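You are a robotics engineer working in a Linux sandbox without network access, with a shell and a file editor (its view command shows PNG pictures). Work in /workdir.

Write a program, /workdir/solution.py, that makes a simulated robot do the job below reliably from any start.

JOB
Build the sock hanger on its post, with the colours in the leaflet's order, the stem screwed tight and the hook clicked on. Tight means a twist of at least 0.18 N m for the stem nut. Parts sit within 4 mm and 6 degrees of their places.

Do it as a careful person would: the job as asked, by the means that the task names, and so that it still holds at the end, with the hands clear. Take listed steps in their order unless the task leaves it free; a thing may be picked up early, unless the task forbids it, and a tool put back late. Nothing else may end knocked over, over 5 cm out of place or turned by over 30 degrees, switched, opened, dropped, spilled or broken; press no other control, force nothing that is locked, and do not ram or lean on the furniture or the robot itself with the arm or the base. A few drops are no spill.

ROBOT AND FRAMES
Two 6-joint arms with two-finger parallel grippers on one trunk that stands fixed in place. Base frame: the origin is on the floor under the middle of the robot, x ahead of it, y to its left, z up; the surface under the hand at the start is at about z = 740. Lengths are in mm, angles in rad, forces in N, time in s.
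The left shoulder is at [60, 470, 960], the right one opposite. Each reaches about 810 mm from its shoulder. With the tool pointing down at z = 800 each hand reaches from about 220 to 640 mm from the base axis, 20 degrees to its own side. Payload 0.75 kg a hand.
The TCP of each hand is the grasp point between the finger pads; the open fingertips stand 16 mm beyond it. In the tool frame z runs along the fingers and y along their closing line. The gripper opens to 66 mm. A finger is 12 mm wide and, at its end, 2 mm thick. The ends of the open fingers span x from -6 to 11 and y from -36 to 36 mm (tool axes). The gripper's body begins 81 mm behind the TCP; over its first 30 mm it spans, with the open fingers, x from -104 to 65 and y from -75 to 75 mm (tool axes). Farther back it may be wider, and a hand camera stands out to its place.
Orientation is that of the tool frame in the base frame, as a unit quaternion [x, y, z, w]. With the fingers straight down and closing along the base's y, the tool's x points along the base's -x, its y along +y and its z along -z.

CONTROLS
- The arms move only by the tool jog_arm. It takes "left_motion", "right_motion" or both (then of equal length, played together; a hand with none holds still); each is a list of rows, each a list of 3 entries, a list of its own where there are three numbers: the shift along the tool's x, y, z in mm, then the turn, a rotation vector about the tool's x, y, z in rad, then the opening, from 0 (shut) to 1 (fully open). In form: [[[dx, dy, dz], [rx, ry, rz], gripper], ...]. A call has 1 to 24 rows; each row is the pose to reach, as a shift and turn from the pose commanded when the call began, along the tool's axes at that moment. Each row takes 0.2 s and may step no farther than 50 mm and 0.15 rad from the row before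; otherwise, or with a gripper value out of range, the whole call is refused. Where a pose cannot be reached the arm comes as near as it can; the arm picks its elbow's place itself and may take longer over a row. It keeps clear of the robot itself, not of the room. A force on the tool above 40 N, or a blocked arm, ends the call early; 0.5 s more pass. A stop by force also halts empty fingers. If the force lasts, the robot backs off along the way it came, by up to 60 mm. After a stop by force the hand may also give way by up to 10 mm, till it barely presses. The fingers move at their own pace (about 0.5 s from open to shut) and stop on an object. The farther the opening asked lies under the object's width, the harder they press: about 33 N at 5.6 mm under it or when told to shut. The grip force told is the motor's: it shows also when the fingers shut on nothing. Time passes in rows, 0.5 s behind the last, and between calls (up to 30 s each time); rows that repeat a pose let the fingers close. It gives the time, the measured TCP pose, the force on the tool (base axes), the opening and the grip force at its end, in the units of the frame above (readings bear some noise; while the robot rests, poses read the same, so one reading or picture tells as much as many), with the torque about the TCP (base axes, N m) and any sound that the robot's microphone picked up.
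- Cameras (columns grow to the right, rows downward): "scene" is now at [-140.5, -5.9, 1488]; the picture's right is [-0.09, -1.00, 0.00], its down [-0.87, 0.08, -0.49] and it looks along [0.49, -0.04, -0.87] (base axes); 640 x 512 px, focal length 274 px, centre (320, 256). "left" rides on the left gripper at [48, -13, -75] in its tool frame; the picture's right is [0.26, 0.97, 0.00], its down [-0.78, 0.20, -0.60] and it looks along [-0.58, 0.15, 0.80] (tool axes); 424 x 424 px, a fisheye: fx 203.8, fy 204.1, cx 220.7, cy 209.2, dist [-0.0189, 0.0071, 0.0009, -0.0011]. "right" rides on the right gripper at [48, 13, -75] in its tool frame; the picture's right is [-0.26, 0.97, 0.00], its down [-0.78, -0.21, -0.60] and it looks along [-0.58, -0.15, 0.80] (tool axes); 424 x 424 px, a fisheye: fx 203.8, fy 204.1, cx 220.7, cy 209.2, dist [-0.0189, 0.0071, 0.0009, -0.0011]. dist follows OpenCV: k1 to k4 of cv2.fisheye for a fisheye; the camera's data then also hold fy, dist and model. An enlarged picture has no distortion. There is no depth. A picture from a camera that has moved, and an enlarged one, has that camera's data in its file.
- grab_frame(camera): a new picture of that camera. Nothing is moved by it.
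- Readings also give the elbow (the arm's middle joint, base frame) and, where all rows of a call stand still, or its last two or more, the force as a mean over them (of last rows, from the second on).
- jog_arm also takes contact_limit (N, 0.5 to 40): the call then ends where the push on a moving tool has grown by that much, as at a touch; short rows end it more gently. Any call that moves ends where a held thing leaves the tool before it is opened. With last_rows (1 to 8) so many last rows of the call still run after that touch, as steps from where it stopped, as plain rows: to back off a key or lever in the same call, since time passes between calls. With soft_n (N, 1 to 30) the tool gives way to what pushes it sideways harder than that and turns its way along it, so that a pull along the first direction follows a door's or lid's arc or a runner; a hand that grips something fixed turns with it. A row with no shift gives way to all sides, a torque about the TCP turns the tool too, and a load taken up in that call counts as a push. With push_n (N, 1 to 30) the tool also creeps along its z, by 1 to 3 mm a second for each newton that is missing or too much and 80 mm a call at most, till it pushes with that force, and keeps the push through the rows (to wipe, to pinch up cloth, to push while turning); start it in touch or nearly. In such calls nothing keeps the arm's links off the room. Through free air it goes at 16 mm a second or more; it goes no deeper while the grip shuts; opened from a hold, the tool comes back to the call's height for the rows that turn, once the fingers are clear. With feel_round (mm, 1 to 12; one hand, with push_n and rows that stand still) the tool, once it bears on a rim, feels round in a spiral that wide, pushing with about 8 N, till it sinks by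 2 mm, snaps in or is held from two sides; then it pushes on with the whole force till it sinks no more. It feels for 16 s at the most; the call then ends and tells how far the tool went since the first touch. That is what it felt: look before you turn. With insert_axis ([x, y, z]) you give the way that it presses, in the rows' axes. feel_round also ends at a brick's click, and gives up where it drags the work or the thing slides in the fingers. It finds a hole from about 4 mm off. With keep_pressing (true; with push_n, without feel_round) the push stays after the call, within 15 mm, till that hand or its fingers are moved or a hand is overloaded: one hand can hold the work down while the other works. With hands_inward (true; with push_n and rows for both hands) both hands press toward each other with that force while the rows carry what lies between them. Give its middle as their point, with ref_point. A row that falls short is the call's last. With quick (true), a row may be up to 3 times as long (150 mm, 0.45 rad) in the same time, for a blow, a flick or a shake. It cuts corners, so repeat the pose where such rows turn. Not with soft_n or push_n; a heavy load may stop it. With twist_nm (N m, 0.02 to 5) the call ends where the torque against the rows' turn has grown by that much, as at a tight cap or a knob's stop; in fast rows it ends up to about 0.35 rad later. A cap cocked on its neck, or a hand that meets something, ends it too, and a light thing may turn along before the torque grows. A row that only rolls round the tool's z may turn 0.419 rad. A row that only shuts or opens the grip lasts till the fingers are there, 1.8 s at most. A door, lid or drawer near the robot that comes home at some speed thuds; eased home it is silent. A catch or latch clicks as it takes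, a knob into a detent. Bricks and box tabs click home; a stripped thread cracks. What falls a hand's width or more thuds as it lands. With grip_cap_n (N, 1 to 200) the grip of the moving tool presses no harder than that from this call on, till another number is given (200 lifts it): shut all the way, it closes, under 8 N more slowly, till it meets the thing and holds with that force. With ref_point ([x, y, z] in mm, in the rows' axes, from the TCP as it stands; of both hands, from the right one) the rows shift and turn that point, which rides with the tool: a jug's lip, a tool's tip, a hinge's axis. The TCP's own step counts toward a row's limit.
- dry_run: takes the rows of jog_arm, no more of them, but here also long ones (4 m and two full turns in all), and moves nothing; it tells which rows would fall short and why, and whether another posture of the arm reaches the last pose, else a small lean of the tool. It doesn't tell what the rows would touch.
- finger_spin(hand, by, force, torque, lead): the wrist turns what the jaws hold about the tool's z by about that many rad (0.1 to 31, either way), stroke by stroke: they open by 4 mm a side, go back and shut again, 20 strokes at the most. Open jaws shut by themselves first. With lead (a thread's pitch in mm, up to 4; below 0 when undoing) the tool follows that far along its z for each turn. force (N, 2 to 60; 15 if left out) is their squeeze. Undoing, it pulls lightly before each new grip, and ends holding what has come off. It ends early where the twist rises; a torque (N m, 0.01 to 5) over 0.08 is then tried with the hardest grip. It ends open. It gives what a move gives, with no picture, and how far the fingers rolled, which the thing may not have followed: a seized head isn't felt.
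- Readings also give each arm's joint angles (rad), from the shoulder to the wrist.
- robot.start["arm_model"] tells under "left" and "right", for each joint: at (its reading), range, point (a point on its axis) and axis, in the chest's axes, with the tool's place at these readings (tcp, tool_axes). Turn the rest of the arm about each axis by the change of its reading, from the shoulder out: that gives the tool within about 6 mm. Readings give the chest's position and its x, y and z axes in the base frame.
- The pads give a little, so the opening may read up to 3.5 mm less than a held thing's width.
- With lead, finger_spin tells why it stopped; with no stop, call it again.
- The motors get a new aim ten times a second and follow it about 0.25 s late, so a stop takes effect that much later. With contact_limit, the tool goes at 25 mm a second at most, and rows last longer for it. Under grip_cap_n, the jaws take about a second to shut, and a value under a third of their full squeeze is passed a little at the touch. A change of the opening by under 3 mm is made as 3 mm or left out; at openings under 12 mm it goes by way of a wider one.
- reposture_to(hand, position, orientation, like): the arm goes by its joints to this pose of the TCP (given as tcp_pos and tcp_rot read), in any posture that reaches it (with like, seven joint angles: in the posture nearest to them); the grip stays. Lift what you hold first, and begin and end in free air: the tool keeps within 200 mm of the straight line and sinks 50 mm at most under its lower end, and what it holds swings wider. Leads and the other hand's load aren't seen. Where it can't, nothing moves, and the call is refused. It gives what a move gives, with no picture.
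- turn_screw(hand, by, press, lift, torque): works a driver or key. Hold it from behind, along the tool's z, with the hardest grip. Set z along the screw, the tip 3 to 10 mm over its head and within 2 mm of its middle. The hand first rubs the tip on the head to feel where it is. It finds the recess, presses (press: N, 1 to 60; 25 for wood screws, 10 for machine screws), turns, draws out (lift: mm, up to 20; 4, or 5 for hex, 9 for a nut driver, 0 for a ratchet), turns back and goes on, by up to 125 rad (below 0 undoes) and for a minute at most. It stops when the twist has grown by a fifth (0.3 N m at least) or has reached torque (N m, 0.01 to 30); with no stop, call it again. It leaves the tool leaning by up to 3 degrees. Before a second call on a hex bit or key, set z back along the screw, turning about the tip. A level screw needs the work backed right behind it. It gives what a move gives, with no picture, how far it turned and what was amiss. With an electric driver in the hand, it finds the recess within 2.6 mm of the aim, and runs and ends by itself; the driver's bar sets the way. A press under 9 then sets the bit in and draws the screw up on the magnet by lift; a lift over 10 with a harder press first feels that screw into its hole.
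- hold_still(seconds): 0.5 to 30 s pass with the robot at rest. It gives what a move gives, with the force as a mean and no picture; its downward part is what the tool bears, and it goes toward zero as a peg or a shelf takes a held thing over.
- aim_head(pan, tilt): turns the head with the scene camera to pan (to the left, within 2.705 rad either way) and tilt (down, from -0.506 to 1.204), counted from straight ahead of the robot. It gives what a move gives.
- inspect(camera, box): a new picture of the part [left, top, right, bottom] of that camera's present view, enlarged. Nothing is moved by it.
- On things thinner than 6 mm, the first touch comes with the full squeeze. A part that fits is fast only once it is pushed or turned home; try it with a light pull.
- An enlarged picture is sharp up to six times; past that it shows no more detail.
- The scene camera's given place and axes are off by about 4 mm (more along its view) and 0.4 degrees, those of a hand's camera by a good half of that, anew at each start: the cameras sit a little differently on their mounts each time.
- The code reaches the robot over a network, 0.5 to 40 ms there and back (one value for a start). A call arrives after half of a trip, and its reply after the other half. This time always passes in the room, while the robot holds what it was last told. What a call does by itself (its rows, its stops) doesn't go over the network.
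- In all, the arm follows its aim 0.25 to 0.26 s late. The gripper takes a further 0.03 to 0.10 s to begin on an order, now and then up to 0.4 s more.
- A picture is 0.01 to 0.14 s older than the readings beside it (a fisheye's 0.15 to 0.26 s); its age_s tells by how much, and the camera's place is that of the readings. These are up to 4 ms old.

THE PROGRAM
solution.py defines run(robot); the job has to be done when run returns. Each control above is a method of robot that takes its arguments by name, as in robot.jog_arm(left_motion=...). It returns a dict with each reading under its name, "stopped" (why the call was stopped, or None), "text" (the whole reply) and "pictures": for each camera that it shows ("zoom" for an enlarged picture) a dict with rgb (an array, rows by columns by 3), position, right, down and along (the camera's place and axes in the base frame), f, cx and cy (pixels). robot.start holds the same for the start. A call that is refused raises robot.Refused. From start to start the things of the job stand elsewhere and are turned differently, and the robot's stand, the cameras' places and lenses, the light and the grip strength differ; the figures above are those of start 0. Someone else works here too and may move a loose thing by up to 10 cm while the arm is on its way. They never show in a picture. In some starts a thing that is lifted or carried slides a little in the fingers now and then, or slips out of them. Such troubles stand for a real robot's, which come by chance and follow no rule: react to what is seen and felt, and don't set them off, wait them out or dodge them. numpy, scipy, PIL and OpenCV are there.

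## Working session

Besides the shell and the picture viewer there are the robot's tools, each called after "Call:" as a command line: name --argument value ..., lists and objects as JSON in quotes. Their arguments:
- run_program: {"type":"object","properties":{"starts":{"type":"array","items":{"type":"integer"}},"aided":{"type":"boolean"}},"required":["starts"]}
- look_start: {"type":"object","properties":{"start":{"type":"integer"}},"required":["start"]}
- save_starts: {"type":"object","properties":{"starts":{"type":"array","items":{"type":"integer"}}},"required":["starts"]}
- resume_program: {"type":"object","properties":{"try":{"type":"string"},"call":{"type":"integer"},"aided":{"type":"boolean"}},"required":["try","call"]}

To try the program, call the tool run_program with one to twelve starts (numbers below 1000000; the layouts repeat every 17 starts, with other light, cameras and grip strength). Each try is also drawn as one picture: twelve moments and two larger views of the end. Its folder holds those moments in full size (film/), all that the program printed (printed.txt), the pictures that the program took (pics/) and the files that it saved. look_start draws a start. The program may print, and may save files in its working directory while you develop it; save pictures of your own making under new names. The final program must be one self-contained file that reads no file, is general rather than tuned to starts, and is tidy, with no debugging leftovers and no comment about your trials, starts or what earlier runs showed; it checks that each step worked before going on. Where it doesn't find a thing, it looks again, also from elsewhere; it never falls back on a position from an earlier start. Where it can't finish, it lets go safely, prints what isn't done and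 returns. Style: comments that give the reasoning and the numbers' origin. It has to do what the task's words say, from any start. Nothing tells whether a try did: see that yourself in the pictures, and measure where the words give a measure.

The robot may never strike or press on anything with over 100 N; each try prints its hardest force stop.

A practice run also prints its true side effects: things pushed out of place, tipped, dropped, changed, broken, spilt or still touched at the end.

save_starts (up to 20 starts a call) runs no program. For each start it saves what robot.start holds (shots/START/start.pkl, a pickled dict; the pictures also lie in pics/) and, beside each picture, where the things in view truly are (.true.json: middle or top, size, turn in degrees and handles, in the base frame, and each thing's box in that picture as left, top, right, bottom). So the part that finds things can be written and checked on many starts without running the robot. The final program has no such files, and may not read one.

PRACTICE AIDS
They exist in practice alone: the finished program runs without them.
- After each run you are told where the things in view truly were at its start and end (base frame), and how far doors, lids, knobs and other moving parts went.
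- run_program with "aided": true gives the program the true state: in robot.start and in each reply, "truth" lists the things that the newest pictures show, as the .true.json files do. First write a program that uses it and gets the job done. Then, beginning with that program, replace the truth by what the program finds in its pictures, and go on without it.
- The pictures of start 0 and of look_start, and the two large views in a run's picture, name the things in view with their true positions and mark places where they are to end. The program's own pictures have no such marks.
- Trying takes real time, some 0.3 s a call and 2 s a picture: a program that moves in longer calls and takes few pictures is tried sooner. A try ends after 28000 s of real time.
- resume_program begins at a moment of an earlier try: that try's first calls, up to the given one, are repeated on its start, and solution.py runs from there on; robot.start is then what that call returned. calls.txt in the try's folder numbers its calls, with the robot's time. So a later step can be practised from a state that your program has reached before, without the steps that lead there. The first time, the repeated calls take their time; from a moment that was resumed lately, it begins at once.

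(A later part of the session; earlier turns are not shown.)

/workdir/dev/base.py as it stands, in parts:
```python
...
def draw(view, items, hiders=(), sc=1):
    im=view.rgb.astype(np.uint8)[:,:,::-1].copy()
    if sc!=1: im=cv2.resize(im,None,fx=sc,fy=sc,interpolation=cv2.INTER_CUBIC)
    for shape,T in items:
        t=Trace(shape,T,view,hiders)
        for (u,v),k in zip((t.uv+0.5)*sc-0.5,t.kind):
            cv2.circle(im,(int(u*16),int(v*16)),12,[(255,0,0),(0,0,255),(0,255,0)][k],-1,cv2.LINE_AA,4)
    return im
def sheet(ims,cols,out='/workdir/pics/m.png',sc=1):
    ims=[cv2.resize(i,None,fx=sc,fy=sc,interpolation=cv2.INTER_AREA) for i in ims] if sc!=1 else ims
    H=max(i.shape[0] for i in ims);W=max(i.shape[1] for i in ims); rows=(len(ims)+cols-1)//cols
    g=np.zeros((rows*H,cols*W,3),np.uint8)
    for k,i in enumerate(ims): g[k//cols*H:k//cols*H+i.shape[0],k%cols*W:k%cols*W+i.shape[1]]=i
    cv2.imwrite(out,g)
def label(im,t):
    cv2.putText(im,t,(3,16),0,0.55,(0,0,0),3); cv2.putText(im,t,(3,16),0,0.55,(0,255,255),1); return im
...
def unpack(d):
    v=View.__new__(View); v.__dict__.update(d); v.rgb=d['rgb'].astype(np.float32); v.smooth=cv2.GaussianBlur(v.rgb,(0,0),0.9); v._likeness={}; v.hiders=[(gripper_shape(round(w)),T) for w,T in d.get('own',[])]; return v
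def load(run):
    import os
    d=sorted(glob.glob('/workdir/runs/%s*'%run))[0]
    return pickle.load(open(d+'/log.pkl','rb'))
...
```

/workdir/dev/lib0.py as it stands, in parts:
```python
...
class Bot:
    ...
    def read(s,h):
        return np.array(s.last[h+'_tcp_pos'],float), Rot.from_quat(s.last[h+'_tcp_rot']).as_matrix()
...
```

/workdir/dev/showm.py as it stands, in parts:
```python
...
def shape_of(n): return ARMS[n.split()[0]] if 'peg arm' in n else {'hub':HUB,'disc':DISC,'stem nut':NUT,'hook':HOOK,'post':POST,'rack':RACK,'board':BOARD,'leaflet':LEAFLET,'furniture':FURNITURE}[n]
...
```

```bash
cd /workdir; cat > dev/d2.py <<'EOF'
exec(open('/workdir/dev/showm.py').read().split("if __name__")[0])
# d2.py RUN name-part slice scale cols: sight views with fitted edges
E=[e for e in load(sys.argv[1]) if e['tag']=='sight' and sys.argv[2] in e['name']]; print(len(E))
ims=[]
for k,e in eval('list(enumerate(E))[%s]'%sys.argv[3]):
    v=unpack(e['view']); ims.append(label(draw(v,[(shape_of(e['name']),e['T'])],[],1.5),str(k)))
sheet(ims,int(sys.argv[5]),sc=float(sys.argv[4]))
EOF
python3 dev/d2.py 039_start363 nut -8:-4 0.7 4; cat src/b_vision.py | sed -n 150,457p
```

```text
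38
        kind = np.where(into.any(1), HOLE, np.where((ahead != behind) | mirror.any(1), OUTLINE, CREASE))
        turn = np.where((into - mirror).any(1), (across * (into - mirror)).sum(1) > 0, ahead)
        return P, np.where(turn[:, None], -across, across), kind


def polygon(n, r, start=0.0):
    a = start + np.arange(n) * 2 * np.pi / n
    return r * np.c_[np.cos(a), np.sin(a)]


# ---------------------------------------------------------------------------
# Pictures
# ---------------------------------------------------------------------------

# Chroma (ln R/G, ln B/G) is left alone by shading, while sheen and overexposure pale it. So
# each colour is a line from pale to deep, sampled from pictures in many lights.
CHROMA = {"blue": [(-0.03, 0.17), (-0.52, 0.42), (-1.0, 0.65)],
          "teal": [(-0.28, -0.06), (-1.6, 0.0)],
          "green": [(-0.15, -0.3), (-0.55, -0.58), (-0.9, -0.9)],
          "yellow": [(0.02, -0.52), (0.1, -0.85), (0.24, -1.2), (0.2, -2.0)],
          "pink": [(0.22, 0.06), (0.5, 0.22), (0.85, 0.15)],
          "white": [(-0.02, 0.02), (0.09, -0.14)],
          "wood": [(0.06, -0.28), (0.25, -0.38), (0.48, -0.66)],
          "brick": [(0.36, -0.24), (0.7, -0.35)]}
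CHROMA_STEP, CHROMA_ZERO = 0.02, 100


def chroma_tables():
    """For each colour, its share of every chroma: the nearer its line, the larger."""
    grid = (np.stack(np.meshgrid(*[np.arange(160)] * 2), -1) - CHROMA_ZERO) * CHROMA_STEP
    pull = {}
    for name, line in CHROMA.items():
        line, far = np.array(line), []
        for a, b in zip(line, line[1:]):
            t = np.clip((grid - a) @ (b - a) / ((b - a) @ (b - a)), 0, 1)
            far.append(((grid - a - t[..., None] * (b - a)) ** 2).sum(2))
        pull[name] = 1 / (np.min(far, 0) + 0.04 ** 2) ** 2
    return {name: (p / sum(pull.values())).astype(np.float32) for name, p in pull.items()}


CHROMA_TABLES = chroma_tables()


class View:
    """A distortion-free picture; camera is its pose (right, down, along) in the frame in use."""

    def __init__(self, picture):
        self.rgb = np.asarray(picture["rgb"], np.float32)
        self.f = float(picture["f"])
        self.centre = np.array([picture["cx"], picture["cy"]], float) - 0.5
        axes = np.array([picture[k] for k in ("right", "down", "along")], float).T
        self.camera = pose(Rotation.from_matrix(axes).as_matrix(), picture["position"])
        self.size = np.array(self.rgb.shape[1::-1])
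        self.smooth = cv2.GaussianBlur(self.rgb, (0, 0), 0.9)
        self.hiders = []                      # the gripper that carries the camera
        self._likeness = {}

    def project(self, P):
        Q = apply(inv(self.camera), P)
        return self.f * Q[..., :2] / np.maximum(Q[..., 2:], 1e-3) + self.centre

    def on_level(self, uv, z):
        """Where the pixels' sight lines meet the level z."""
        flat = (np.asarray(uv, float) - self.centre) / self.f
        way = np.concatenate([flat, np.ones_like(flat[..., :1])], -1) @ self.camera[:3, :3].T
        return self.camera[:3, 3] + way * (z - self.camera[2, 3]) / way[..., 2:]

    def inside(self, uv, margin=3):
        return ((uv >= margin) & (uv < self.size - 1 - margin)).all(-1)

    def covered(self, things):
        """Per pixel, 1 where one of these (shape, pose) shows."""
        mask = np.zeros(self.rgb.shape[:2], np.float32)
        for shape, T in things + self.hiders:
            for hull in shape.hulls:
                P = apply(T, hull.points)
                if apply(inv(self.camera), P)[:, 2].min() > 10:
                    cv2.fillConvexPoly(mask, cv2.convexHull(self.project(P).round().astype(np.int32)), 1)
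        return mask

    def likeness(self, colour):
        """Per pixel, 0 to 1: how much it looks like that colour."""
        if colour not in self._likeness:
            L = np.log(self.smooth + 6)
            dark = 1 / (1 + (self.smooth.max(2) / 75) ** 8)
            table = CHROMA_TABLES[{"red wood": "wood", "black": "white"}.get(colour, colour)]
            like = sample(table, (L[..., ::2] - L[..., 1:2]) / CHROMA_STEP + CHROMA_ZERO)
            if colour in ("white", "black"):              # neither has a chroma
                like = like * (1 - dark) if colour == "white" else dark
            if colour == "red wood" and like.max() > 0.5:  # its ln R/B is 0.23 above the table's
                red = L[..., 0] - L[..., 2]
                like *= np.clip((red - np.median(red[like > 0.5]) - 0.06) / 0.12, 0, 1)
            self._likeness[colour] = like.astype(np.float32)
        return self._likeness[colour]


def sample(image, uv):
    uv = uv.astype(np.float32)
    return cv2.remap(image, uv[..., 0], uv[..., 1], cv2.INTER_LINEAR, borderMode=cv2.BORDER_REPLICATE)


# ---------------------------------------------------------------------------
# Fitting a shape's edges to pictures
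# ---------------------------------------------------------------------------

class Trace:
    """The shape's visible edge points in one view, and the picture's edges across each of them."""

    def __init__(self, shape, T, view, hiders):
        eye = view.camera[:3, 3]
        P, across, kind = shape.edges(apply(inv(T), eye))
        W = apply(T, P)
        keep = view.inside(view.project(W)) & (apply(inv(view.camera), W)[:, 2] > 15)
        for other, at in list(hiders) + view.hiders:
            keep &= ~other.blocks(apply(inv(at), eye), apply(inv(at), W), other.halo)
        self.view, self.colour = view, shape.colour
        self.P, self.kind, W, across = P[keep], kind[keep], W[keep], across[keep] @ T[:3, :3].T
        self.uv = view.project(W)
        along = unit(view.project(W + 0.1 * unit(np.cross(across, W - eye))) - self.uv)
        self.normal = along[:, ::-1] * [1, -1]
        self.normal *= np.sign(((view.project(W + 0.1 * across) - self.uv) * self.normal).sum(1))[:, None]
        self.along = along
        # Blur and sheen make an outline swell or shrink: by this many pixels, likely within 0.25 mm.
        self.swell, self.swell_size = 0.0, 0.25 * view.f / max(norm(T[:3, 3] - eye), 1)

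    def search(self, reach):
        """Find the colour steps within reach pixels, each with a weight for how well it suits."""
        s = np.arange(-reach - 4, reach + 5)
        line = self.uv[:, None] + s[:, None] * self.normal[:, None]
        rgb = sum(sample(self.view.smooth, line + k * self.along[:, None]) for k in (-2, 0, 2)) / 3
        step = (rgb[:, 2:] - rgb[:, :-2]) / 2
        strength = np.linalg.norm(step, axis=2)
        before, at, after = strength[:, 2:-4], strength[:, 3:-3], strength[:, 4:-2]
        peak = (at >= before) & (at > after)
        self.offset = s[4:-4] + 0.5 * (before - after) / np.minimum(before - 2 * at + after, -1e-6) * peak
        contrast = at / (np.linalg.norm(rgb[:, 4:-4], axis=2) + 30)
        like = sample(self.view.likeness(self.colour), line)
        inner, outer = like[:, 1:-7], like[:, 7:-1]
        kind = self.kind[:, None]
        suits = np.where(kind == OUTLINE, inner * (1 - 0.8 * outer),
                         np.where(kind == HOLE, outer * (step[:, 3:-3].sum(2) > 0), 0.6 * inner * outer))
        full = np.where(kind == CREASE, 0.012, 0.025)     # contrast per pixel of a clear edge
        self.weight = peak * suits * contrast ** 2 / (contrast ** 2 + full ** 2)

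    def residuals(self, T, sigma, centre):
        """Per point: how far its edge lies off, how sure that is, and the effect of a nudge of T."""
        camera = self.view.camera
        W = apply(T, self.P)
        Q = apply(inv(camera), W)
        moved = ((self.view.project(W) - self.uv) * self.normal).sum(1)
        off = self.offset - (moved + self.swell * (self.kind == OUTLINE))[:, None]
        w = self.weight * np.exp(-0.5 * (off / sigma) ** 2)
        total = w.sum(1)
        slope = np.c_[self.normal, -(self.normal * Q[:, :2]).sum(1) / Q[:, 2]] * self.view.f / Q[:, 2:]
        slope = slope @ camera[:3, :3].T
        return ((w * off).sum(1) / (total + 1e-9), total / (total + 0.2),
                np.c_[slope, np.cross(W - centre, slope)])

    def best_shifts(self, reach, count):
        """The picture shifts, up to reach pixels, that lay the most edge points on fitting edges."""
        k = 3                                             # a third of the size is fine enough here
        small = lambda image: cv2.resize(image, None, fx=1 / k, fy=1 / k, interpolation=cv2.INTER_AREA)
        like = small(self.view.likeness(self.colour))
        light = np.log(small(self.view.smooth).mean(2) + 10)
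        n = int(reach / k) + 1
        slopes = [[np.pad(g, n + 1) for g in np.gradient(cv2.GaussianBlur(image, (0, 0), 1.0))[::-1]]
                  for image in (like, light)]
        like = np.pad(cv2.dilate(like, np.ones((3, 3))), n + 1)
        score = np.zeros((2 * n + 1, 2 * n + 1))
        for (u, v), (nu, nv), kind in zip(((self.uv - 1) / k).round().astype(int) + 1, self.normal, self.kind):
            part = np.s_[v:v + 2 * n + 1, u:u + 2 * n + 1]
            gu, gv = slopes[int(kind != OUTLINE)]
            rise = gu[part] * nu + gv[part] * nv
            if kind == OUTLINE:
                score += np.clip(-rise / 0.15, -0.3, 1)
            elif kind == HOLE:
                score += np.clip(rise / 0.10, -0.3, 1) * like[part]
            else:
                score += 0.2 * np.clip(np.abs(rise) / 0.03, 0, 1) * like[part]
        v, u = np.nonzero(score == cv2.dilate(score, np.ones((5, 5))))
        order = np.argsort(-score[v, u])[:count]
        return [k * np.array([u[i] - n, v[i] - n], float) for i in order]


def spread(mm, deg, T=np.eye(4), centre=None):
    """The covariance of a nudge about a centre, from standard deviations along and about T's axes."""
    B = np.kron(np.eye(2), T[:3, :3])
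    if centre is not None:
        B[:3, 3:] = np.cross(B[3:, 3:].T, centre - T[:3, 3]).T
    return B @ np.diag(np.r_[np.broadcast_to(mm, 3), np.broadcast_to(deg, 3) * DEG] ** 2.0) @ B.T


def adjust(bodies, hiders, views, covs, centre, start=None, sigmas=(8, 4, 2, 1.2), unseen=()):
    """Find the nudges about a centre that lay the bodies' edges on the pictures' edges.

    There is one unknown nudge for each covariance in covs. Bodies and hiders are (shape, pose,
    mix) and views (view, mix), where mix tells which of the nudges move that thing. The window
    in which edges count narrows from round to round. unseen are the (body, view) numbers to leave
    out. Returns the nudges and, by body and view, the share of the edge points that fit and their number.
    """
    n, prior = len(covs), np.linalg.inv(block_diag(*covs))
    x = np.zeros((n, 6)) if start is None else np.array(start, float)
    for sigma in sigmas:
        traces = []
        for v, (view, riding) in enumerate(views):
            things = [(shape, nudged(T, np.subtract(mix, riding) @ x, centre)) for shape, T, mix in bodies + hiders]
            for b, (shape, T, mix) in enumerate(bodies):
                trace = Trace(*things[b], view, things[:b] + things[b + 1:])
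                if len(trace.P) > 5 and (b, v) not in unseen:
                    trace.search(int(3 * sigma) + 2)
                    traces.append((b, v, trace, T, np.subtract(mix, riding)))
        shares, counts = np.zeros((2, len(bodies), len(views)))
        for _ in range(5):
            # Each trace's swell is one more unknown.
            H = block_diag(prior, np.diag([trace.swell_size ** -2 for _, _, trace, _, _ in traces]))
            g = -H @ np.r_[x.ravel(), [trace.swell for _, _, trace, _, _ in traces]]
            for k, (b, v, trace, T, mix) in enumerate(traces):
                off, sure, J = trace.residuals(nudged(T, mix @ x, centre), sigma, centre)
                outline = trace.kind == OUTLINE
                J = np.c_[np.kron(mix[None], J), np.outer(outline, np.eye(len(traces))[k])]
                # Errors along an edge go together: a view counts as some 40 independent points.
                w = sure * min(1.0, 40 / len(off)) / (0.5 * sigma) ** 2
                H += J.T @ (J * w[:, None])
                g += J.T @ (w * off)
                counts[b, v] = (trace.kind != CREASE).sum()
                shares[b, v] = sure[trace.kind != CREASE].sum() / (counts[b, v] + 5)
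            step = np.linalg.solve(H, g)
            x = x + step[:6 * n].reshape(n, 6)
            for (_, _, trace, _, _), change in zip(traces, step[6 * n:]):
                trace.swell = np.clip(trace.swell + change, -2.5 * trace.swell_size, 2.5 * trace.swell_size)
    return x, shares, counts


class Fit:
    """A fitted pose, the share of its edge points that lie on picture edges, and their number."""

    def __init__(self, T, score, points):
        self.T, self.score, self.points = T, score, points


def refine(shape, guess, cov, views, hiders=(), start=np.zeros(6), sigmas=(8, 4, 2, 1.2)):
    """Fit one shape to pictures; cov is how unsure the guess is.

    The first camera is taken as known, and the others to 0.4 mm and 0.15 degrees against it.
    """
    mixes = np.eye(len(views))
    x, shares, counts = adjust([(shape, guess, mixes[0])], [(s, T, 0 * mixes[0]) for s, T in hiders],
                               list(zip(views, mixes * (1 - mixes[0]))), [cov] + [spread(0.4, 0.15)] * (len(views) - 1),
                               guess[:3, 3], np.outer(mixes[0], start), sigmas)
    return Fit(nudged(guess, x[0]), float((shares * counts).sum() / max(counts.sum(), 1)), int(counts.sum()))


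def locate(shape, guess, cov, views, hiders=(), reach=0.0, tries=3, sigmas=(8, 4, 2, 1.2)):
    """Like refine, but first looks up to reach mm round the guess in the first view."""
    view, starts = views[0], [np.zeros(6)]
    trace = Trace(shape, guess, view, hiders)
    if reach and len(trace.P) > 5:
        per_px = apply(inv(view.camera) @ guess, trace.P.mean(0))[2] / view.f
        # Each shift in the picture is made by the likeliest nudge that gives it.
        across = np.c_[view.camera[:3, :2].T, np.zeros((2, 3))]
        gain = cov @ across.T @ np.linalg.inv(across @ cov @ across.T)
        starts += [gain @ s * per_px for s in trace.best_shifts(reach / per_px, tries)]
    return max((refine(shape, guess, cov, views, hiders, start, sigmas) for start in starts),
               key=lambda fit: fit.score * min(1.0, fit.points / max(1, 0.5 * len(trace.P))) ** 0.5)


def search(shape, rests, views, hiders, area, holder=None, count=4):
    """Fits of a shape that lies somewhere in an area (x and y ranges), the best first.

    rests are the ways it can lie: (pose, turns about the vertical). For each, the pictures are
    laid flat at its height and matched with its outline from above, at 2 mm a pixel. holder is a
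    shape that it stands in.
    """
    grid = np.stack(np.meshgrid(*[np.arange(*ends, 2.0) for ends in area]), -1)
    # What is hidden counts a little for the shape, which may well go on behind it.
    likes = [np.where(view.covered(hiders), np.float32(0.2), view.likeness(shape.colour)) for view in views]
    hulls, fits = shape.hulls[:shape.painted], []
    for rest, turns in rests:
        body = apply(rest, np.vstack([hull.points for hull in hulls]))
        middle = (body.min(0) + body.max(0)) / 2
        points = np.dstack([grid, np.full(grid.shape[:2], middle[2])])
        plan = np.max([sample(like, view.project(points)) * view.inside(view.project(points))
                       for view, like in zip(views, likes)], 0)
        n = int(np.linalg.norm((body - middle)[:, :2], axis=1).max() / 2) + 8
        poses, matches = [rot_z(turn) @ shift(*-middle[:2]) @ rest for turn in turns], []
        for T in poses:
            inner = np.zeros((2 * n + 1, 2 * n + 1), np.uint8)
            for hull in hulls:
                corners = (apply(T, hull.points)[:, :2] / 2 + n).round().astype(np.int32)
                cv2.fillConvexPoly(inner, cv2.convexHull(corners), 1)
            band = cv2.dilate(inner, np.ones((13, 13))) - cv2.dilate(inner, np.ones((5, 5)))
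            matches.append(cv2.filter2D(plan, -1, inner / inner.sum() - 0.8 * band / band.sum(),
                                        borderType=cv2.BORDER_CONSTANT))
        matches = np.array(matches)
        for _ in range(count):
            k, v, u = np.unravel_index(matches.argmax(), matches.shape)
            if matches[k, v, u] < 0.25:
                break
            # Near this place, only the same thing turned well away is worth another try.
            alike = np.abs(wrap(np.array(turns) - turns[k])) < 50 * DEG
            matches[alike, max(v - n // 2, 0):v + n // 2, max(u - n // 2, 0):u + n // 2] = 0
            guess = shift(*grid[v, u]) @ poses[k]
            view = min(views, key=lambda w: np.abs(w.project(points[v, u]) / w.size - 0.5).max())
            # One picture hardly tells height and tilt, so these are kept as they are in that rest.
            cov = spread([8, 8, 0.5], [0.5, 0.5, 8], shift(*points[v, u]), guess[:3, 3])
            around = hiders + ([(holder, guess)] if holder else [])
            fits.append(locate(shape, guess, cov, [view], around, 12, 1, (6, 3, 2, 1.2)))
    return sorted(fits, key=lambda fit: -fit.score)
```

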